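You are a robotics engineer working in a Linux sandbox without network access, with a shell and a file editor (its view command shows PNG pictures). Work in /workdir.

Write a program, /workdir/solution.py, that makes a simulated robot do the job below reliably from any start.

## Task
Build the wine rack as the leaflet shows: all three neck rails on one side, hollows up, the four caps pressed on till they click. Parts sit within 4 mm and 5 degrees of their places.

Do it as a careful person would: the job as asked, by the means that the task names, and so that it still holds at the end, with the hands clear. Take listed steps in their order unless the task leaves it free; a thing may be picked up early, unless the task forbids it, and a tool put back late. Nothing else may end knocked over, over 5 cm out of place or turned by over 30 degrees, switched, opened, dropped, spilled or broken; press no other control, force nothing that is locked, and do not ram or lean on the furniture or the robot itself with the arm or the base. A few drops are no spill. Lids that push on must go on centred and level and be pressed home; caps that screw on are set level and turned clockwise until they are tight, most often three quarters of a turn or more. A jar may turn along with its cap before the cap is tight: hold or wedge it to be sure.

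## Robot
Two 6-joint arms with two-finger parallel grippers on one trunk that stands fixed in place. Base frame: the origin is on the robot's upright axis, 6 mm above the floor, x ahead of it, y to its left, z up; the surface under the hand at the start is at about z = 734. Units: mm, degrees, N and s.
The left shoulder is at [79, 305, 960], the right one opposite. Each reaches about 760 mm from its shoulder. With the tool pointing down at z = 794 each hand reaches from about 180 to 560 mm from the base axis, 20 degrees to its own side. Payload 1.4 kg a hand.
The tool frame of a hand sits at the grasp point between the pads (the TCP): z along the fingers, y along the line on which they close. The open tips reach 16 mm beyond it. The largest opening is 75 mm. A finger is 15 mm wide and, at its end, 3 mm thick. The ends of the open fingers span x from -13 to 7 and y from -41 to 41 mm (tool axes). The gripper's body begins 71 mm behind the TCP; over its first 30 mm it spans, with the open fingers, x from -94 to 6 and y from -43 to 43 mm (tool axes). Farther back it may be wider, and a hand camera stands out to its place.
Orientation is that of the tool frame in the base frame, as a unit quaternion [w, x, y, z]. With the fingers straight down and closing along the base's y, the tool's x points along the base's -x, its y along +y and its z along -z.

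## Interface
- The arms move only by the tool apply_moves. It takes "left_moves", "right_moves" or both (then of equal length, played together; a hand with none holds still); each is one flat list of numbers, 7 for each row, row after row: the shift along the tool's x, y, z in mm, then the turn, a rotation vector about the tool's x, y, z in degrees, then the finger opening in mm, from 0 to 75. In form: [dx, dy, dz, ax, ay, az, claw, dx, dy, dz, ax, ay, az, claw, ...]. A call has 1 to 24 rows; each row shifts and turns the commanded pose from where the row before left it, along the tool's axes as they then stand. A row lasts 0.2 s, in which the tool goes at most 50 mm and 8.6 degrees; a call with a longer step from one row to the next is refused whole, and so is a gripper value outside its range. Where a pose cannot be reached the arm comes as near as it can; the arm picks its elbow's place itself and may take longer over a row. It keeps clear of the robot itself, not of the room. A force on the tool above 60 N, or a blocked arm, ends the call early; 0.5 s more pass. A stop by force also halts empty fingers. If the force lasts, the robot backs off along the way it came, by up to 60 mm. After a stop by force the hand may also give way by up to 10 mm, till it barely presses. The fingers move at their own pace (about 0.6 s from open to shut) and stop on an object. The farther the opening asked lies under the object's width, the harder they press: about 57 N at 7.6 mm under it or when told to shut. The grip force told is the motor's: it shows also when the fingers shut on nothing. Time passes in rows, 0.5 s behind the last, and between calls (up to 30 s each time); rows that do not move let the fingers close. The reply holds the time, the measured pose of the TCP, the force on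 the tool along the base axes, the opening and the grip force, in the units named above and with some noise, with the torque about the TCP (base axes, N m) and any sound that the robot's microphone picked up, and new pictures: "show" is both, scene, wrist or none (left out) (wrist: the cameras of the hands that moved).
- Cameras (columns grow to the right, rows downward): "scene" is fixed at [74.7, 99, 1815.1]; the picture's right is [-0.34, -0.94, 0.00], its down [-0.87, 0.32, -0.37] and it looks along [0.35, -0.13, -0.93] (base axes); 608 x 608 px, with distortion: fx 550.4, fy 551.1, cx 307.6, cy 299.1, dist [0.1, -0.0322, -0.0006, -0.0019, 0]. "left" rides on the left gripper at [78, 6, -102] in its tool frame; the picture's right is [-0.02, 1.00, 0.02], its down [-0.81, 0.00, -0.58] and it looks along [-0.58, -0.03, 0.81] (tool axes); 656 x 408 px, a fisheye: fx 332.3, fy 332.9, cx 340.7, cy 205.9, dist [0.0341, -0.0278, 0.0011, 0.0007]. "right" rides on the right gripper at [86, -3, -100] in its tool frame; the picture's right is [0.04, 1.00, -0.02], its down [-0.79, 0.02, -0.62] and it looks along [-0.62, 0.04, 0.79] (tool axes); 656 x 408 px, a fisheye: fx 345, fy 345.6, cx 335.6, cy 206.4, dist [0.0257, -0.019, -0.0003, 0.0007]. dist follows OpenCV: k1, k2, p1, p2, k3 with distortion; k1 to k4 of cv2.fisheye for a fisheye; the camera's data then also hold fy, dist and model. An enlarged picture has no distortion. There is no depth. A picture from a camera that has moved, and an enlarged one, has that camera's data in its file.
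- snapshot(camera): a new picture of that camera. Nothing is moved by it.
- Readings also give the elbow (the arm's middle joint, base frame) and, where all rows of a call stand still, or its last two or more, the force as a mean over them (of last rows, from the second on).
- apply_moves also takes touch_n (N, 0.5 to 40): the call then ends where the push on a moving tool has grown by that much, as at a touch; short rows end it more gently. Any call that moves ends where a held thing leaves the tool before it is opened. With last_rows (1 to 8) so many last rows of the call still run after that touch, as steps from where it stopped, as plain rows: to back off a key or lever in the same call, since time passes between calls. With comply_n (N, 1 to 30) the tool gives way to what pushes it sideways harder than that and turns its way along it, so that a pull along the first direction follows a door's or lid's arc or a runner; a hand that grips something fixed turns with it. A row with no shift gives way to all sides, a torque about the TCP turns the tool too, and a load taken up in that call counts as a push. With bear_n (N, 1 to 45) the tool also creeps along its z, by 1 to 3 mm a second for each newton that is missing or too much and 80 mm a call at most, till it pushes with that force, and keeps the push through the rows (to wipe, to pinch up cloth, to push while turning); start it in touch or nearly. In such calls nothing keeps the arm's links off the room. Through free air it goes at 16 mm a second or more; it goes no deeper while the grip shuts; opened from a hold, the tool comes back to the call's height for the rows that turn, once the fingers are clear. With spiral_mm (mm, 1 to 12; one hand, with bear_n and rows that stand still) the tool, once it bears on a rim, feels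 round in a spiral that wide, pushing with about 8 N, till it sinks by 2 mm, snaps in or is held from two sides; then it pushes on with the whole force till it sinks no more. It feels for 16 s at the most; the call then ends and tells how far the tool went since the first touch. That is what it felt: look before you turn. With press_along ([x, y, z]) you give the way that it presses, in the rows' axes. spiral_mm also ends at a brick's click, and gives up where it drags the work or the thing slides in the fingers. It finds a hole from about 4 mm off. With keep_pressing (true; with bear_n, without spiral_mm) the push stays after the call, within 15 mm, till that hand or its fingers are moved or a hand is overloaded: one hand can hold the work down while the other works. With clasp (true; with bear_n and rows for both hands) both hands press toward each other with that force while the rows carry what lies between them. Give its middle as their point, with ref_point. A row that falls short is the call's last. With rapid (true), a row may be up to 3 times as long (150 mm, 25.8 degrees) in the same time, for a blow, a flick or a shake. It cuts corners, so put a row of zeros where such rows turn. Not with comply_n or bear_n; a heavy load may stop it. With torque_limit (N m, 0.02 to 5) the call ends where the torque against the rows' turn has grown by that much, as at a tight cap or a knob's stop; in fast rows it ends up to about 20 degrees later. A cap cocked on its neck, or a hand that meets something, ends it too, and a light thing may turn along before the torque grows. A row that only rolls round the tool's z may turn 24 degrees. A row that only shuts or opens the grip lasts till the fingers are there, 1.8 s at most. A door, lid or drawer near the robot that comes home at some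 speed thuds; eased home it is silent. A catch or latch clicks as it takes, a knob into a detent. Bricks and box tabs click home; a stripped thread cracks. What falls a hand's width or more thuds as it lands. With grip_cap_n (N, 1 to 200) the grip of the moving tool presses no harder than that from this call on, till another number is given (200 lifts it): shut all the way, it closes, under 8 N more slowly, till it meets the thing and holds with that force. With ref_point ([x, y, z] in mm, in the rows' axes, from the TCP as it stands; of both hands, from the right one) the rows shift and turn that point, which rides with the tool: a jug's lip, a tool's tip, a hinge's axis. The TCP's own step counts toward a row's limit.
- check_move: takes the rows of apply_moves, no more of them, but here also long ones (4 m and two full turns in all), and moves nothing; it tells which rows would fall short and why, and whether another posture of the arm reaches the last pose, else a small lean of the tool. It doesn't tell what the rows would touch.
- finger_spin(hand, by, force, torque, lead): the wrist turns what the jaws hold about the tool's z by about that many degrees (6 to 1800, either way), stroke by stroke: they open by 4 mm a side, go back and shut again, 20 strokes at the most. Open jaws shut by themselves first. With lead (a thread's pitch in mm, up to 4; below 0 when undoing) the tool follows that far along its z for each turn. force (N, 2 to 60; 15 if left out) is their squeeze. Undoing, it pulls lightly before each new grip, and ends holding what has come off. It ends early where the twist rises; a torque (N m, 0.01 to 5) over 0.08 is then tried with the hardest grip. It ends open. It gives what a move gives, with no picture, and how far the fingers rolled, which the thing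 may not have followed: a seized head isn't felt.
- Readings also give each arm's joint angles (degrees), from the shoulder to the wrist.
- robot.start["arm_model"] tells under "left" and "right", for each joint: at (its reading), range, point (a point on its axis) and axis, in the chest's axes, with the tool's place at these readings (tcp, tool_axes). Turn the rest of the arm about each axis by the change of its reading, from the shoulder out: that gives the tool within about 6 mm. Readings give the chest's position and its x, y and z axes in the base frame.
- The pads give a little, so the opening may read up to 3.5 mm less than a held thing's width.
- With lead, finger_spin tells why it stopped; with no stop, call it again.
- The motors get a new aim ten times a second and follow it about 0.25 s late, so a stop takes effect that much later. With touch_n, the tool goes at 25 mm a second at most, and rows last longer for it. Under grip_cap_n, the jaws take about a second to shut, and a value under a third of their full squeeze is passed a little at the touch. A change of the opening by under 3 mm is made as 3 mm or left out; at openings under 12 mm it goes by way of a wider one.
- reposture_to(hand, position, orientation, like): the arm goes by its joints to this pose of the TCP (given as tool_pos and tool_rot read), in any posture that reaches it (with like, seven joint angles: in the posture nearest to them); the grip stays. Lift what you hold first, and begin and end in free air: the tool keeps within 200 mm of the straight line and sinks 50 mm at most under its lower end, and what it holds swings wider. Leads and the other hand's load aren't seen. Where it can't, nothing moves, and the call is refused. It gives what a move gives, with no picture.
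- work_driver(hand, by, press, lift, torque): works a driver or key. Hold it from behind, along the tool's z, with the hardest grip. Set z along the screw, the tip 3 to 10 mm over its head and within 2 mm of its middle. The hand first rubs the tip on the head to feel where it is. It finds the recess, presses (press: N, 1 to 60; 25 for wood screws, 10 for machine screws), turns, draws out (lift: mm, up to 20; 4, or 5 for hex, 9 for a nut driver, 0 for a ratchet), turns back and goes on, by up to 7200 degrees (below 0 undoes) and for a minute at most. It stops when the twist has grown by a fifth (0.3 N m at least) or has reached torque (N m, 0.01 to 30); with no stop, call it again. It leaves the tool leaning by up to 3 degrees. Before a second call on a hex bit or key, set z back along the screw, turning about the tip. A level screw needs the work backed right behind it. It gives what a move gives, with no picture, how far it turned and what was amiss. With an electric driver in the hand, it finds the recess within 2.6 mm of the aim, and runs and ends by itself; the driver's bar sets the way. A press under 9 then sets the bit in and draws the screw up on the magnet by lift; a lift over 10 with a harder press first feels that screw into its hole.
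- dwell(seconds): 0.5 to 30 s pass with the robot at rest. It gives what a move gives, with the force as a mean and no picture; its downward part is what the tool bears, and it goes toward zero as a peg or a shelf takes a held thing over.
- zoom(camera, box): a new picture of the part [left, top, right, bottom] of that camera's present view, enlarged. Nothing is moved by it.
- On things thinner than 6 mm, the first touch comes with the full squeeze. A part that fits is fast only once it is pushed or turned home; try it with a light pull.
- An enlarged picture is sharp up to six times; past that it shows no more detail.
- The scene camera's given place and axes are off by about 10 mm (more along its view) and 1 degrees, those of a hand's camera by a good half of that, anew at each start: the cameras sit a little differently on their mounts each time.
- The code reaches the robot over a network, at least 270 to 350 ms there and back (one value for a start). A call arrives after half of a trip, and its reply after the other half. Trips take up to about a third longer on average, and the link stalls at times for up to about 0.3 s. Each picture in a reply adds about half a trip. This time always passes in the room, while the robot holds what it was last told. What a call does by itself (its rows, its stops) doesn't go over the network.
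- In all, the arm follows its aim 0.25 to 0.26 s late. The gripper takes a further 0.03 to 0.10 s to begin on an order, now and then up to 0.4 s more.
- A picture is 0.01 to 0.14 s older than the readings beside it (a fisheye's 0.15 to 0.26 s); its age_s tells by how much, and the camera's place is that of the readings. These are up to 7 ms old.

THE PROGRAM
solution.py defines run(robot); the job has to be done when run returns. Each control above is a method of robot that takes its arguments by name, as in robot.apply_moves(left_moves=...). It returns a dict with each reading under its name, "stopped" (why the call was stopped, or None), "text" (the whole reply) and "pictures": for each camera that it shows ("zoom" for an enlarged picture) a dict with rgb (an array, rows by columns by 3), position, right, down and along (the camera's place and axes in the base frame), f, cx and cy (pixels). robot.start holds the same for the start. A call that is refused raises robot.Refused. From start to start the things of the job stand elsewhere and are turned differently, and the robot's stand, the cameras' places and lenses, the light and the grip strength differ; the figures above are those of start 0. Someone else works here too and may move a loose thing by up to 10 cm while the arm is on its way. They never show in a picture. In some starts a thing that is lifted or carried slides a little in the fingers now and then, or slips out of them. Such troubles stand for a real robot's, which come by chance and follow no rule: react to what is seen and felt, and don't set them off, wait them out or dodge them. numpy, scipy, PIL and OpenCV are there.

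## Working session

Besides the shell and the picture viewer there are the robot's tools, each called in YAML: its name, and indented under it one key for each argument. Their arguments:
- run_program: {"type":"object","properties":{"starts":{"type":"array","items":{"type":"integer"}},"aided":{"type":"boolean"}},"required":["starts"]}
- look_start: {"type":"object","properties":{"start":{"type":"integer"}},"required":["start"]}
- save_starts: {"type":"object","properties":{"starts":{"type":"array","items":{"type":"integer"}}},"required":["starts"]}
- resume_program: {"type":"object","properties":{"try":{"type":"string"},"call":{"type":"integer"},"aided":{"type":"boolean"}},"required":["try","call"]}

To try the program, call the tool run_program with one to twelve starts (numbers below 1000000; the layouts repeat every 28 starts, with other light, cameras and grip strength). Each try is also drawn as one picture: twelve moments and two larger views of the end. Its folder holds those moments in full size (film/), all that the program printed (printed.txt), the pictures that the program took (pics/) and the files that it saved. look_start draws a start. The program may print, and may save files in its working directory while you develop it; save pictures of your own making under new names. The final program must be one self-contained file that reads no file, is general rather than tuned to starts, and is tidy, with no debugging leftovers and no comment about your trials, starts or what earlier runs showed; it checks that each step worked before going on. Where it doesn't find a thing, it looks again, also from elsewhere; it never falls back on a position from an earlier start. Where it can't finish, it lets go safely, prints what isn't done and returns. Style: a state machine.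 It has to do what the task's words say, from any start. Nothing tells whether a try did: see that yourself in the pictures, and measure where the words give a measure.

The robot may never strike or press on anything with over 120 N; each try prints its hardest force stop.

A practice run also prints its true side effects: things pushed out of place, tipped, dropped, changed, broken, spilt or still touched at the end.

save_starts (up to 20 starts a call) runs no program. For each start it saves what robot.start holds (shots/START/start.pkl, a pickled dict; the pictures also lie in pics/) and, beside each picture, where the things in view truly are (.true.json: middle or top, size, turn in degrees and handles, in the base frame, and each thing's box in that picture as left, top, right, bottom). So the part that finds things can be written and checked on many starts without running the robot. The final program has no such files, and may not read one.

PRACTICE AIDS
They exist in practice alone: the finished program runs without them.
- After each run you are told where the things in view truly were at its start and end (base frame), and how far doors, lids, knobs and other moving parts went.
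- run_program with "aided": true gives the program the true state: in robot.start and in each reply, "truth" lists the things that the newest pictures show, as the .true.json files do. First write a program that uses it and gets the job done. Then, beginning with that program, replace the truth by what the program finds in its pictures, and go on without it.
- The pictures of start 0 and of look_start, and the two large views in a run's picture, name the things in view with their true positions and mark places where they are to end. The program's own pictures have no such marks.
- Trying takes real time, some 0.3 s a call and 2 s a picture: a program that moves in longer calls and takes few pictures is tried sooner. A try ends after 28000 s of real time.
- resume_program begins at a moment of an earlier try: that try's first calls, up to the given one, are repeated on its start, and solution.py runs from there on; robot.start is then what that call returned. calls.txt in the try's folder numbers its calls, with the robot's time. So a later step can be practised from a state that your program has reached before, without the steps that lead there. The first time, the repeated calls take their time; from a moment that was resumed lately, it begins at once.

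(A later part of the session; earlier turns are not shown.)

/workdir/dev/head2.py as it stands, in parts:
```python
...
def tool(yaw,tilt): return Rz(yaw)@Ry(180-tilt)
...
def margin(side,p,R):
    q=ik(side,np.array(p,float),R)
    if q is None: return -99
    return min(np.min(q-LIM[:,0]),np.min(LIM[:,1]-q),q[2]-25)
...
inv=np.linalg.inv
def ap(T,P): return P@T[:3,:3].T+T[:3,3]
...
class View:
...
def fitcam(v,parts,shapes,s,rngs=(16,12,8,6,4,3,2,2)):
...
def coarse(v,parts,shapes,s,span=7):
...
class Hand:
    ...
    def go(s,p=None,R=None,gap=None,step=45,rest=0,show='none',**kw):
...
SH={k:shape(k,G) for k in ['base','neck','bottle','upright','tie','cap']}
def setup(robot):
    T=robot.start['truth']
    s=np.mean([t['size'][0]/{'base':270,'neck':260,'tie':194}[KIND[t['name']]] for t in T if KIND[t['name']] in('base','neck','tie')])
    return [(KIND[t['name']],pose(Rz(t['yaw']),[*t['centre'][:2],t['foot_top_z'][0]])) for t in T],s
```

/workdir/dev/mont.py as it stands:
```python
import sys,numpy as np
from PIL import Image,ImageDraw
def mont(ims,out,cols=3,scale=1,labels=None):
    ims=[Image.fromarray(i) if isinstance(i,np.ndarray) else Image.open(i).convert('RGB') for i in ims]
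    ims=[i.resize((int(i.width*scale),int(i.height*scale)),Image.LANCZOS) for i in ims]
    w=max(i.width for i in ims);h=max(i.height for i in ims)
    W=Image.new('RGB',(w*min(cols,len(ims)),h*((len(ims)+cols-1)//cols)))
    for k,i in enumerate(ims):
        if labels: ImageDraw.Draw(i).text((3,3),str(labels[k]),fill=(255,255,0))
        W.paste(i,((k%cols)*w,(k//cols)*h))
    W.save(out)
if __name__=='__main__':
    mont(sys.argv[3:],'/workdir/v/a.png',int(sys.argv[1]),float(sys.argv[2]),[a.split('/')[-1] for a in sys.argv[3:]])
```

run_program:
  starts: [16]
  aided: true

```text
start 16: the program ran to its end; ended at 124 s after 80 calls; force stops 0; side effects: rack post is still touched; picture: runs/006_start16/film.png
truly, at the start (base frame, mm): wine rack base middle [371.0, 195.0, 787.0], turned 174.0 degrees; neck rail middle [422.0, 505.0, 766.0], turned 96.0 degrees; bottle rail middle [242.0, 516.0, 766.0], turned 88.0 degrees; rack upright middle [347.0, -62.0, 821.0], turned -119.0 degrees; rack upright middle [347.0, -122.0, 821.0], turned -125.0 degrees; rack upright middle [346.0, -182.0, 821.0], turned -171.0 degrees; rack upright middle [339.0, -224.0, 821.0], turned -99.0 degrees; neck rail middle [310.0, 471.0, 766.0], turned -85.0 degrees; bottle rail middle [482.0, 445.0, 766.0], turned -92.0 degrees; rack upright middle [419.0, -83.0, 821.0], turned -34.0 degrees; rack upright middle [407.0, -138.0, 821.0], turned -141.0 degrees; rack upright middle [395.0, -171.0, 821.0], turned -178.0 degrees; rack upright middle [411.0, -224.0, 821.0], turned 5.0 degrees; neck rail middle [363.0, 496.0, 766.0], turned -86.0 degrees; bottle rail middle [556.0, 480.0, 766.0], turned -102.0 degrees; side tie middle [178.0, -109.0, 755.0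], turned -94.0 degrees
truly, at the end (base frame, mm): wine rack base middle [352.0, 188.0, 787.0], turned 173.0 degrees; neck rail middle [422.0, 505.0, 766.0], turned 96.0 degrees; bottle rail middle [242.0, 516.0, 766.0], turned 88.0 degrees; rack upright middle [348.0, -64.0, 822.0], turned -120.0 degrees; rack upright middle [347.0, -122.0, 821.0], turned -125.0 degrees; rack upright middle [346.0, -182.0, 821.0], turned -171.0 degrees; rack upright middle [339.0, -224.0, 821.0], turned -99.0 degrees; neck rail middle [306.0, 468.0, 766.0], turned -85.0 degrees; bottle rail middle [482.0, 445.0, 766.0], turned -92.0 degrees; rack upright middle [419.0, -83.0, 821.0], turned -34.0 degrees; rack upright middle [407.0, -138.0, 821.0], turned -141.0 degrees; rack upright middle [395.0, -171.0, 821.0], turned -178.0 degrees; rack upright middle [411.0, -224.0, 821.0], turned 5.0 degrees; neck rail middle [363.0, 496.0, 766.0], turned -86.0 degrees; bottle rail middle [556.0, 480.0, 766.0], turned -102.0 degrees; side tie middle [178.0, -109.0, 755.0], turned -94.0 degrees
0.1 0.3] F [-0.1 -0.1 -2.2] gap 10.9 60.2 
r 79.7 cmd [342.4 -65.2 888.1] err [ 0.7  0.1 -1.3] [0.5 0.1 0.3] F [ 2.3  0.1 -2.6] gap 10.9 59.6 
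r 80.7 cmd [342.4 -65.2 893.1] err [ 0.3 -0.  -0.9] [0.5 0.1 0.3] F [-0.9  0.8 -2. ] gap 10.9 60.2 
r 81.7 cmd [342.4 -65.2 898.1] err [ 0.3  0.6 -1.1] [0.5 0.1 0.3] F [ 0.4  0.  -2.4] gap 10.9 60.0 
r 83.5 cmd [342.4 -65.2 963.1] err [1.3 0.1 1.2] [0.5 0.  0.3] F [-1.3 -1.5 -2.4] gap 10.9 60.3 
r 87.7 cmd [ 380.  -80. 1020.] err [ 1.   1.  -0.2] [0.  0.3 0.2] F [-0.1 -0.5  0.9] gap 10.9 60.4 
l 91.0 cmd [ 420.  120. 1000.] err [-1.2  0.7  5.7] [ 0.3 -0.1 -0.2] F [-3.3 -0.1 -1.1] gap 74.9 0.0 
l 95.9 cmd [280. 250. 920.] err [-0.7 -0.5  7. ] [ 0.  -0.1 -0.3] F [ 1.7 -2.4  0.7] gap 40.2 0.0 
r 100.0 cmd [342.4 -65.2 963.1] err [1.5 0.5 1.2] [ 0.1 -0.1  0.3] F [-2.8 -2.9 -1.9] gap 10.9 60.1 
r 101.4 cmd [342.4 -65.2 898.1] err [ 3.4 -0.4  1.2] [ 0.2 -0.3  0.1] F [-0.3  0.1  0.6] gap 10.9 60.0 
r 103.2 cmd [342.4 -65.2 873.1] err [1.4 0.4 1. ] [0.3 0.  0.2] F [3.2 2.3 5.2] gap 10.9 59.7 
r 104.2 cmd [342.4 -65.2 873.1] err [1.4 0.3 1.1] [0.3 0.  0.2] F [2.4 0.8 4.8] gap 10.9 60.2 
r 105.8 cmd [342.4 -65.2 873.1] err [1.4 0.3 1.1] [0.3 0.  0.2] F [3.2 1.8 5. ] gap 10.9 59.9 
[267.6 286.6 804.2] [-1.1  3.2 -3. ]
l 108.5 cmd [268.6 283.5 867.2] err [-1.7  0.3  7.8] [ 0.1 -0.2  0. ] F [ 0.7 -0.3  2.1] gap 40.2 0.0 
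l 111.0 cmd [268.  282.7 807. ] err [-1.4  0.2  8.7] [ 0.1 -0.1 -0.1] F [-0.4  0.2  1.9] gap 40.2 0.1 
l 113.3 cmd [268.  282.7 807. ] err [-1.6  0.5  8.3] [ 0.3 -0.2 -0.2] F [ 3.   0.6 -0.6] gap 11.3 59.4 
l 114.4 cmd [264.  282.7 807. ] err [2.1 0.5 8.1] [ 0.3 -0.8 -0.1] F [ 4.3 -0.4  5.4] gap 11.3 59.7 
l 115.4 cmd [260.  282.7 807. ] err [5.5 0.3 7.9] [ 0.3 -1.4  0.1] F [5.5 1.5 6.8] gap 10.9 60.7 
l 116.5 cmd [256.  282.7 807. ] err [4.8 0.4 8. ] [ 0.3 -1.5  0.1] F [ 5.  -0.3  3.4] gap 10.9 59.7 
l 117.5 cmd [252.  282.7 807. ] err [6.1 0.5 8.1] [ 0.3 -1.6  0.1] F [ 4.6 -0.2  3.4] gap 10.9 59.6 
l 118.7 cmd [232.  282.7 807. ] err [16.3  0.4  7.1] [ 0.2 -4.   0. ] F [ 6.3 -0.3 11.6] gap 11.3 60.2 
l 119.7 cmd [212.  282.7 807. ] err [35.1  0.4  6.8] [ 0.3 -5.2  0.1] F [ 6.2  0.8 11.9] gap 11.3 59.9 
l 120.7 cmd [192.  282.7 807. ] err [55.   0.4  6.8] [ 0.3 -5.2  0.1] F [ 6.4  0.8 13.4] gap 11.3 59.6 
l 122.5 cmd [192.  282.7 807. ] err [34.   1.   5.9] [ 0.2 -0.3 -0.1] F [-0.8 -0.1 -0.3] gap 40.2 0.1 
l 123.6 cmd [192.  282.7 907. ] err [ 32.2   0.5 -92.8] [ 0.3  0.  -0.2] F [ 0.2  0.3 -1.2] gap 40.2 0.0
```

```bash
cd /workdir/dev; sed -n 8,32p ../runs/006_start16/printed.txt; python3 -c "
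import pickle
from mont import mont
st,D=pickle.load(open('../runs/006_start16/data.pkl','rb'))
print([(i,d[2]) for i,d in enumerate(D)])
print(D[-1][1]['text'])
ks=[i for i,d in enumerate(D) if d[2] in('railheld','other','zother','zunder','upheld')]+[2,16,19]
mont([list(D[k][1]['pictures'].values())[0]['rgb'] for k in ks],'../v/a.png',4,.7,ks)"
```

```text
l 18.8 cmd [280. 200. 900.] err [-1.3  1.  -1.9] [-0.2  0.1 -0.2] F [ 1.3  0.  -1. ] gap 74.9 0.0 
l 24.4 cmd [330. 470. 860.] err [-0.4  3.6  3.4] [0.3 0.1 0.1] F [-2.4 -0.8  0.2] gap 74.9 0.0 
l 28.7 cmd [260. 510. 860.] err [0.4 0.2 2.3] [0.2 0.3 0.1] F [2.  2.1 0.1] gap 74.9 0.0 
l 35.0 cmd [310. 471. 830.] err [-0.9 -0.1  0. ] [-0.1  0.2  0.2] F [0.6 1.  0.5] gap 44.9 0.1 
[ 4.2  0.5 -1.6]
l 37.4 cmd [305.8 470.5 774.6] err [0.8 1.3 1.7] [0.  0.  0.1] F [0.1 0.  1.5] gap 44.9 0.0 
l 39.4 cmd [305.8 470.5 774.6] err [1.5 0.8 1.6] [ 0.1 -0.1 -0.1] F [1.1 0.4 3.4] gap 21.4 59.8 
l 41.5 cmd [310. 471. 900.] err [-2.2 -1.  -0.7] [-0.   0.2  0.2] F [ 0.2  0.5 -2.5] gap 21.4 59.8 
l 45.3 cmd [ 380.  150. 1000.] err [-1.3  0.2 -0.8] [0.3 0.3 0.1] F [ 1.   0.3 -2. ] gap 21.4 59.4 
r 49.5 cmd [400. -20. 990.] err [ 1.7 -0.2 -0.7] [-0.2 -0.1 -0.1] F [-2.4 -0.5 -1.1] gap 74.9 0.1 
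r 52.5 cmd [400.  50. 900.] err [0.7 1.2 1.1] [ 0.1 -0.1  0.3] F [-0.6 -0.7  1.6] gap 74.9 0.1 
r 57.1 cmd [ 300. -150.  950.] err [1.3 0.3 0.2] [ 0.1 -0.1  0.3] F [-1.9 -0.2 -1.4] gap 74.9 0.1 
l 60.9 cmd [310. 471. 900.] err [ 0.9 -1.9  0.6] [-0.2  0.1 -0.1] F [ 1.8  1.1 -0.2] gap 21.4 60.1 
l 62.5 cmd [305.8 470.5 779.6] err [-1.5 -3.6 -0. ] [-0.2 -0.  -0.2] F [-0.7 -1.   0.5] gap 21.4 60.3 
l 63.9 cmd [305.8 470.5 769.6] err [-1.5 -2.2  6.8] [ 0.1  0.1 -0.1] F [3.4 0.1 1.8] gap 21.4 60.0 stopped in row 1 (left hand): the force on the tool changed by as much as was asked; the commanded pose now lies on the row's line, as far along as the tool got
l 65.7 cmd [305.8 470.5 769.6] err [-0.6 -2.   7. ] [ 0.1  0.1 -0.1] F [-1.5 -0.1  1.2] gap 45.6 0.1 
l 67.2 cmd [310. 471. 900.] err [-1.1 -0.1  6.6] [ 0.1  0.2 -0.1] F [-0.4 -0.4 -2.3] gap 45.6 0.1 
r 69.2 cmd [340. -70. 930.] err [0.1 0.6 1.1] [ 0.3 -0.2  0.5] F [-2.5 -2.7 -1. ] gap 40.2 0.0 
[ 4.6  3.2 -8.1]
r 74.5 cmd [342.4 -65.2 873.1] err [ 0.3 -0.   1.9] [ 0.3 -0.1  0.5] F [-0.2 -0.2  2. ] gap 40.2 0.0 
r 76.5 cmd [342.4 -65.2 873.1] err [0.4 0.5 1.6] [ 0.5 -0.1  0.3] F [ 1.  -0.2  1.4] gap 10.9 59.9 
r 77.6 cmd [342.4 -65.2 878.1] err [ 0.8  0.4 -1.3] [ 0.5 -0.1  0.3] F [-0.9  0.1 -1.5] gap 10.9 60.3 
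r 78.7 cmd [342.4 -65.2 883.1] err [ 0.7  0.7 -1.4] [0.5 0.1 0.3] F [-0.1 -0.1 -2.2] gap 10.9 60.2 
r 79.7 cmd [342.4 -65.2 888.1] err [ 0.7  0.1 -1.3] [0.5 0.1 0.3] F [ 2.3  0.1 -2.6] gap 10.9 59.6 
r 80.7 cmd [342.4 -65.2 893.1] err [ 0.3 -0.  -0.9] [0.5 0.1 0.3] F [-0.9  0.8 -2. ] gap 10.9 60.2 
[(0, ''), (1, 'finger'), (2, 'zfinger'), (3, 'finger'), (4, 'zfinger'), (5, 'finger'), (6, 'zfinger'), (7, 'finger'), (8, 'zfinger'), (9, 'finger'), (10, 'zfinger'), (11, 'finger'), (12, 'zfinger'), (13, ''), (14, 'zgeo'), (15, 'zgeo'), (16, 'zgeo'), (17, 'zgeo'), (18, ''), (19, 'zgeo'), (20, 'zgeo'), (21, 'zgeo'), (22, 'zgeo'), (23, ''), (24, 'zgeo'), (25, 'zgeo'), (26, 'zgeo'), (27, 'zgeo'), (28, ''), (29, ''), (30, 'railgrip'), (31, 'railheld'), (32, 'railheld'), (33, 'other'), (34, 'zother'), (35, 'other'), (36, 'zunder'), (37, ''), (38, ''), (39, ''), (40, ''), (41, 'zgeo'), (42, 'zgeo'), (43, 'zgeo'), (44, 'zgeo'), (45, 'zgeo'), (46, 'zgeo'), (47, 'upgrip'), (48, 'upgrip'), (49, 'upheld'), (50, 'upheld'), (51, 'other'), (52, 'zunder'), (53, ''), (54, ''), (55, 'back'), (56, ''), (57, ''), (58, ''), (59, ''), (60, '')]
clock: 123.6
left_tool_pos: [224.2, 283.2, 814.2]
left_tool_rot: [0.0, 0.002, 1.0, 0.003]
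left_force: [0.2, 0.3, -1.2]
left_wrist_torque: [0.07, 0.0, 0.01]
left_finger_gap: 40.2
left_grip_force: 0.0
left_joint angles: [4.8, 0.5, 0.0, 145.5, 34.1, 90.3, 4.6]
left_elbow: [82.1, 298.1, 1224.2]
left hand out of reach, approached as far as the arm can: row 1 (row 1: the arm would meet the robot's body; short by 33.0 mm and 0.0 degrees)
right_tool_pos: [343.7, -64.9, 874.2]
right_tool_rot: [0.0, -0.002, 1.0, 0.003]
right_force: [1.7, 1.5, 3.7]
right_wrist_torque: [0.01, -0.08, -0.01]
right_finger_gap: 10.9
right_grip_force: 59.9
right_joint angles: [35.5, 32.0, 0.0, 87.7, 60.0, 89.6, 35.3]
right_elbow: [189.7, -207.1, 1183.8]
left joints allow a turn about the tool's z of: [100.0, -100.0]
chest position: [-0.1, 0.1, 960.1]
chest axes: [[1.0, 0.0, 0.0], [0.0, 1.0, 0.0], [0.0, 0.0, 1.0]]
```

View /workdir/v/a.png

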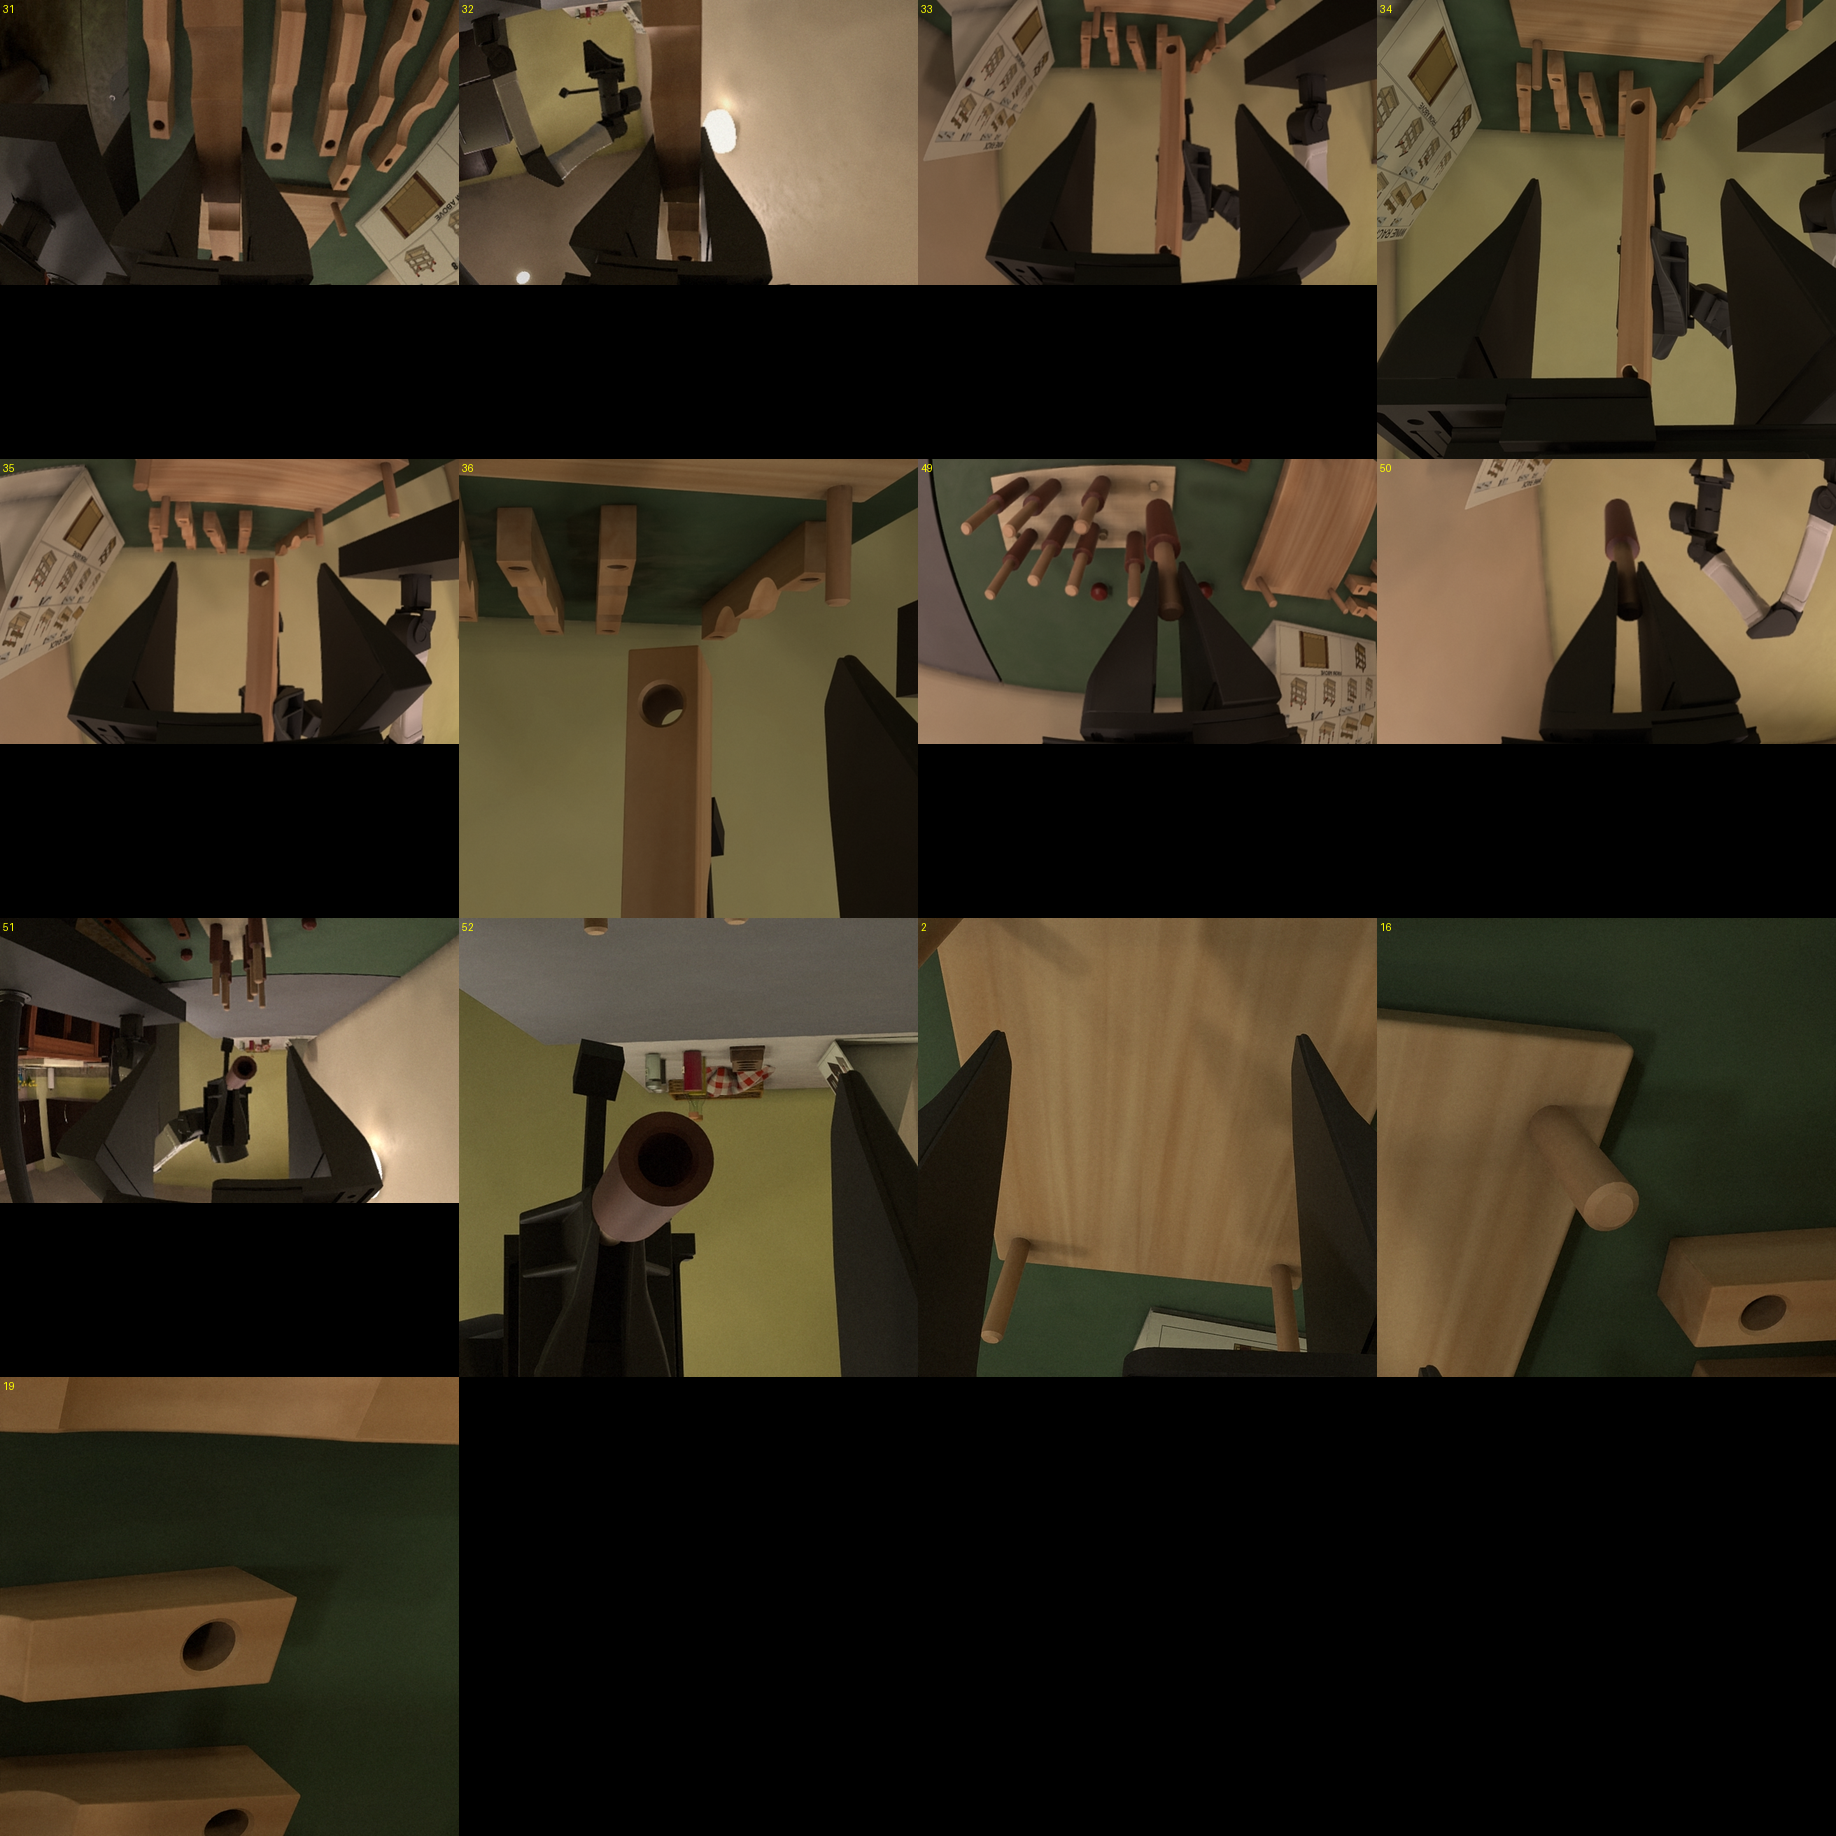

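```bash
cd /workdir
cp dev/head2.py solution.py; cat >> solution.py <<'E'
def run(robot):
    L,Rr=Hand(robot,'left'),Hand(robot,'right')
    parts,s=setup(robot);D=[];B=parts[0][1];z0=B[2,3]
    def look(h,p=None,yaw=0,tilt=0,gap=None,tag=''):
        r=h.go(p,None if p is None else tool(yaw,tilt),gap,rest=2,show='wrist'); D.append((h.side,r,tag)); h.v=View(r['pictures'][h.side])
    def loc(h):
        coarse(h.v,parts,SH,s);fitcam(h.v,parts,SH,s);h.E=h.v.T@inv(h.v.T0);return ap(h.E,h.p)-h.p
    g=np.random.default_rng(int(B[0,3]))
    L.go((270,420,980),tool(0,0));Rr.go((270,-420,980),tool(0,0))
    for h,sg in((Rr,-1),(L,1)):
        n=0
        while n<22:
            p=np.array([g.uniform(240,480),sg*g.uniform(-80,430),g.uniform(z0+190,1090)]);az=np.degrees(np.arctan2(p[1]-sg*300,p[0]-60))
            yaw=np.clip(np.degrees(np.arctan2(B[1,3]-p[1],B[0,3]+80-p[0]))+g.uniform(-35,35),az-90,az+90);tilt=g.uniform(-5,35)
            if margin(h.side,p,tool(yaw,tilt))<4 or np.hypot(*(p-B[:3,3])[:2])<tilt*6: continue
            look(h,p,yaw,tilt,75,'cal');n+=1
        h.go((270,sg*420,980),tool(0,0))
    P=min([ap(B,np.array([i*112,j*80,50.])*s) for i in(-1,1) for j in(-1,1)],key=lambda P:np.hypot(P[0]-60,P[1]-300))
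    if P[0]>340:
        look(L,P+[0,0,110],-20,15,50);e=loc(L);look(L,P-e,-20,15);look(L,gap=0)
        for i in range(4): L.go(L.cp+[-22,0,0],tool(-20-9*(i+1),15),step=6)
        look(L,gap=50);L.go(L.cp+[0,0,100])
    pickle.dump((robot.start,D),open('data.pkl','wb'))
    print('\n'*3000)
E
```

```text
(no output)
```

run_program:
  starts: [1,12,17,8]
  aided: true

```text
start 1: the program ran to its end; ended at 139 s after 57 calls; force stops 0; side effects: none; picture: runs/007_start1/film.png
truly, at the start (base frame, mm): wine rack base middle [611.0, 2.0, 783.0], turned -168.0 degrees; neck rail middle [216.0, 456.0, 763.0], turned -80.0 degrees; bottle rail middle [544.0, 390.0, 763.0], turned -85.0 degrees; rack upright middle [353.0, -178.0, 816.0], turned 172.0 degrees; rack upright middle [363.0, -260.0, 816.0], turned -17.0 degrees; rack upright middle [391.0, -280.0, 816.0], turned -90.0 degrees; rack upright middle [401.0, -338.0, 816.0], turned 118.0 degrees; neck rail middle [421.0, 199.0, 763.0], turned -18.0 degrees; bottle rail middle [369.0, 379.0, 763.0], turned -91.0 degrees; rack upright middle [410.0, -192.0, 816.0], turned -103.0 degrees; rack upright middle [438.0, -214.0, 816.0], turned 86.0 degrees; rack upright middle [437.0, -280.0, 816.0], turned 152.0 degrees; rack upright middle [457.0, -314.0, 816.0], turned -26.0 degrees; neck rail middle [458.0, 357.0, 763.0], turned 96.0 degrees; bottle rail middle [499.0, 387.0, 763.0], turned -82.0 degrees; side tie middle [220.0, -184.0, 752.0], turned 88.0 degrees
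truly, at the end (base frame, mm): wine rack base middle [568.0, 26.0, 783.0], turned -168.0 degrees; neck rail middle [216.0, 456.0, 763.0], turned -80.0 degrees; bottle rail middle [544.0, 390.0, 763.0], turned -85.0 degrees; rack upright middle [353.0, -178.0, 816.0], turned 172.0 degrees; rack upright middle [363.0, -260.0, 816.0], turned -17.0 degrees; rack upright middle [391.0, -280.0, 816.0], turned -90.0 degrees; rack upright middle [401.0, -338.0, 816.0], turned 118.0 degrees; neck rail middle [421.0, 199.0, 763.0], turned -18.0 degrees; bottle rail middle [369.0, 379.0, 763.0], turned -91.0 degrees; rack upright middle [410.0, -192.0, 816.0], turned -103.0 degrees; rack upright middle [438.0, -214.0, 816.0], turned 86.0 degrees; rack upright middle [437.0, -280.0, 816.0], turned 152.0 degrees; rack upright middle [457.0, -314.0, 816.0], turned -26.0 degrees; neck rail middle [458.0, 357.0, 763.0], turned 96.0 degrees; bottle rail middle [499.0, 387.0, 763.0], turned -82.0 degrees; side tie middle [220.0, -184.0, 752.0], turned 88.0 degrees

start 12: the program ran to its end; ended at 118 s after 48 calls; force stops 0; side effects: none; picture: runs/007_start12/film.png
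truly, at the start (base frame, mm): wine rack base middle [431.0, 64.0, 770.0], turned -8.0 degrees; neck rail middle [538.0, 400.0, 750.0], turned 99.0 degrees; bottle rail middle [257.0, 346.0, 750.0], turned 84.0 degrees; rack upright middle [467.0, -130.0, 803.0], turned -130.0 degrees; rack upright middle [481.0, -168.0, 803.0], turned -31.0 degrees; rack upright middle [509.0, -224.0, 803.0], turned 141.0 degrees; rack upright middle [512.0, -282.0, 803.0], turned -177.0 degrees; neck rail middle [337.0, 364.0, 750.0], turned -82.0 degrees; bottle rail middle [434.0, 406.0, 750.0], turned 100.0 degrees; rack upright middle [510.0, -123.0, 803.0], turned -69.0 degrees; rack upright middle [542.0, -168.0, 803.0], turned 158.0 degrees; rack upright middle [550.0, -241.0, 803.0], turned -91.0 degrees; rack upright middle [557.0, -287.0, 803.0], turned -172.0 degrees; neck rail middle [489.0, 385.0, 750.0], turned 105.0 degrees; bottle rail middle [389.0, 370.0, 750.0], turned 106.0 degrees; side tie middle [361.0, -236.0, 739.0], turned -84.0 degrees
truly, at the end (base frame, mm): wine rack base middle [431.0, 64.0, 770.0], turned -8.0 degrees; neck rail middle [538.0, 400.0, 750.0], turned 99.0 degrees; bottle rail middle [257.0, 346.0, 750.0], turned 84.0 degrees; rack upright middle [467.0, -130.0, 803.0], turned -130.0 degrees; rack upright middle [481.0, -168.0, 803.0], turned -31.0 degrees; rack upright middle [509.0, -224.0, 803.0], turned 141.0 degrees; rack upright middle [512.0, -282.0, 803.0], turned -177.0 degrees; neck rail middle [337.0, 364.0, 750.0], turned -82.0 degrees; bottle rail middle [434.0, 406.0, 750.0], turned 100.0 degrees; rack upright middle [510.0, -123.0, 803.0], turned -69.0 degrees; rack upright middle [542.0, -168.0, 803.0], turned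 158.0 degrees; rack upright middle [550.0, -241.0, 803.0], turned -91.0 degrees; rack upright middle [557.0, -287.0, 803.0], turned -172.0 degrees; neck rail middle [489.0, 385.0, 750.0], turned 105.0 degrees; bottle rail middle [389.0, 370.0, 750.0], turned 106.0 degrees; side tie middle [361.0, -236.0, 739.0], turned -84.0 degrees

start 17: the program ran to its end; ended at 136 s after 48 calls; force stops 0; side effects: none; picture: runs/007_start17/film.png
truly, at the start (base frame, mm): wine rack base middle [396.0, 225.0, 773.0], turned -92.0 degrees; neck rail middle [199.0, 464.0, 753.0], turned -79.0 degrees; bottle rail middle [362.0, 506.0, 753.0], turned -90.0 degrees; rack upright middle [437.0, 33.0, 806.0], turned 152.0 degrees; rack upright middle [426.0, -17.0, 806.0], turned -117.0 degrees; rack upright middle [407.0, -70.0, 806.0], turned -1.0 degrees; rack upright middle [414.0, -128.0, 806.0], turned -160.0 degrees; neck rail middle [506.0, 545.0, 753.0], turned 104.0 degrees; bottle rail middle [433.0, 545.0, 753.0], turned -76.0 degrees; rack upright middle [488.0, 1.0, 806.0], turned -49.0 degrees; rack upright middle [470.0, -69.0, 806.0], turned -73.0 degrees; rack upright middle [472.0, -122.0, 806.0], turned 156.0 degrees; rack upright middle [447.0, -162.0, 806.0], turned 124.0 degrees; neck rail middle [319.0, 498.0, 753.0], turned -87.0 degrees; bottle rail middle [254.0, 519.0, 753.0], turned -82.0 degrees; side tie middle [291.0, -136.0, 743.0], turned -100.0 degrees
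truly, at the end (base frame, mm): wine rack base middle [396.0, 225.0, 773.0], turned -92.0 degrees; neck rail middle [199.0, 464.0, 753.0], turned -79.0 degrees; bottle rail middle [362.0, 506.0, 753.0], turned -90.0 degrees; rack upright middle [437.0, 33.0, 806.0], turned 152.0 degrees; rack upright middle [426.0, -17.0, 806.0], turned -117.0 degrees; rack upright middle [407.0, -70.0, 806.0], turned -1.0 degrees; rack upright middle [414.0, -128.0, 806.0], turned -160.0 degrees; neck rail middle [506.0, 545.0, 753.0], turned 104.0 degrees; bottle rail middle [433.0, 545.0, 753.0], turned -76.0 degrees; rack upright middle [488.0, 1.0, 806.0], turned -49.0 degrees; rack upright middle [470.0, -69.0, 806.0], turned -73.0 degrees; rack upright middle [472.0, -122.0, 806.0], turned 156.0 degrees; rack upright middle [447.0, -162.0, 806.0], turned 124.0 degrees; neck rail middle [319.0, 498.0, 753.0], turned -87.0 degrees; bottle rail middle [254.0, 519.0, 753.0], turned -82.0 degrees; side tie middle [291.0, -136.0, 743.0], turned -100.0 degrees

start 8: the program ran to its end; ended at 137 s after 57 calls; force stops 0; side effects: none; picture: runs/007_start8/film.png
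truly, at the start (base frame, mm): wine rack base middle [465.0, 35.0, 778.0], turned 72.0 degrees; neck rail middle [398.0, 382.0, 756.0], turned 70.0 degrees; bottle rail middle [573.0, 328.0, 756.0], turned -103.0 degrees; rack upright middle [430.0, -175.0, 813.0], turned 135.0 degrees; rack upright middle [408.0, -243.0, 813.0], turned 124.0 degrees; rack upright middle [398.0, -283.0, 813.0], turned 6.0 degrees; rack upright middle [420.0, -353.0, 813.0], turned 110.0 degrees; neck rail middle [705.0, 360.0, 756.0], turned -105.0 degrees; bottle rail middle [625.0, 302.0, 756.0], turned -110.0 degrees; rack upright middle [478.0, -184.0, 813.0], turned -93.0 degrees; rack upright middle [475.0, -222.0, 813.0], turned -139.0 degrees; rack upright middle [465.0, -290.0, 813.0], turned -110.0 degrees; rack upright middle [449.0, -375.0, 813.0], turned -81.0 degrees; neck rail middle [437.0, 358.0, 756.0], turned 70.0 degrees; bottle rail middle [498.0, 349.0, 756.0], turned 72.0 degrees; side tie middle [283.0, -165.0, 744.0], turned -93.0 degrees
truly, at the end (base frame, mm): wine rack base middle [364.0, 31.0, 778.0], turned 65.0 degrees; neck rail middle [398.0, 382.0, 756.0], turned 70.0 degrees; bottle rail middle [573.0, 328.0, 756.0], turned -103.0 degrees; rack upright middle [430.0, -175.0, 813.0], turned 135.0 degrees; rack upright middle [408.0, -243.0, 813.0], turned 124.0 degrees; rack upright middle [398.0, -283.0, 813.0], turned 6.0 degrees; rack upright middle [420.0, -353.0, 813.0], turned 110.0 degrees; neck rail middle [705.0, 360.0, 756.0], turned -105.0 degrees; bottle rail middle [625.0, 302.0, 756.0], turned -110.0 degrees; rack upright middle [478.0, -184.0, 813.0], turned -93.0 degrees; rack upright middle [475.0, -222.0, 813.0], turned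 -139.0 degrees; rack upright middle [465.0, -290.0, 813.0], turned -110.0 degrees; rack upright middle [449.0, -375.0, 813.0], turned -81.0 degrees; neck rail middle [437.0, 358.0, 756.0], turned 70.0 degrees; bottle rail middle [498.0, 349.0, 756.0], turned 72.0 degrees; side tie middle [270.0, -181.0, 744.0], turned -82.0 degrees
```

```bash
cd /workdir/dev; python3 -c "
import pickle,numpy as np,cv2
from mont import mont
st,D=pickle.load(open('../runs/006_start16/data.pkl','rb'))
ims=[]
for k in (1,7):
    im=D[k][1]['pictures']['left']['rgb'];im=(255*(im/255.)**.5).astype(np.uint8)
    im=cv2.resize(im[170:,60:570],None,fx=3,fy=3,interpolation=cv2.INTER_CUBIC)
    for x in range(100,570,50): cv2.putText(im,str(x),((x-60)*3,12),0,.45,(0,0,255));im[:,(x-60)*3+1][::6]=(0,0,255)
    for y in range(200,408,50): cv2.putText(im,str(y),(0,(y-170)*3),0,.45,(0,0,255));im[(y-170)*3+1][::6]=(0,0,255)
    ims.append(im)
mont(ims,'../v/a.png',1,.8)"
```

```text
(no output)
```

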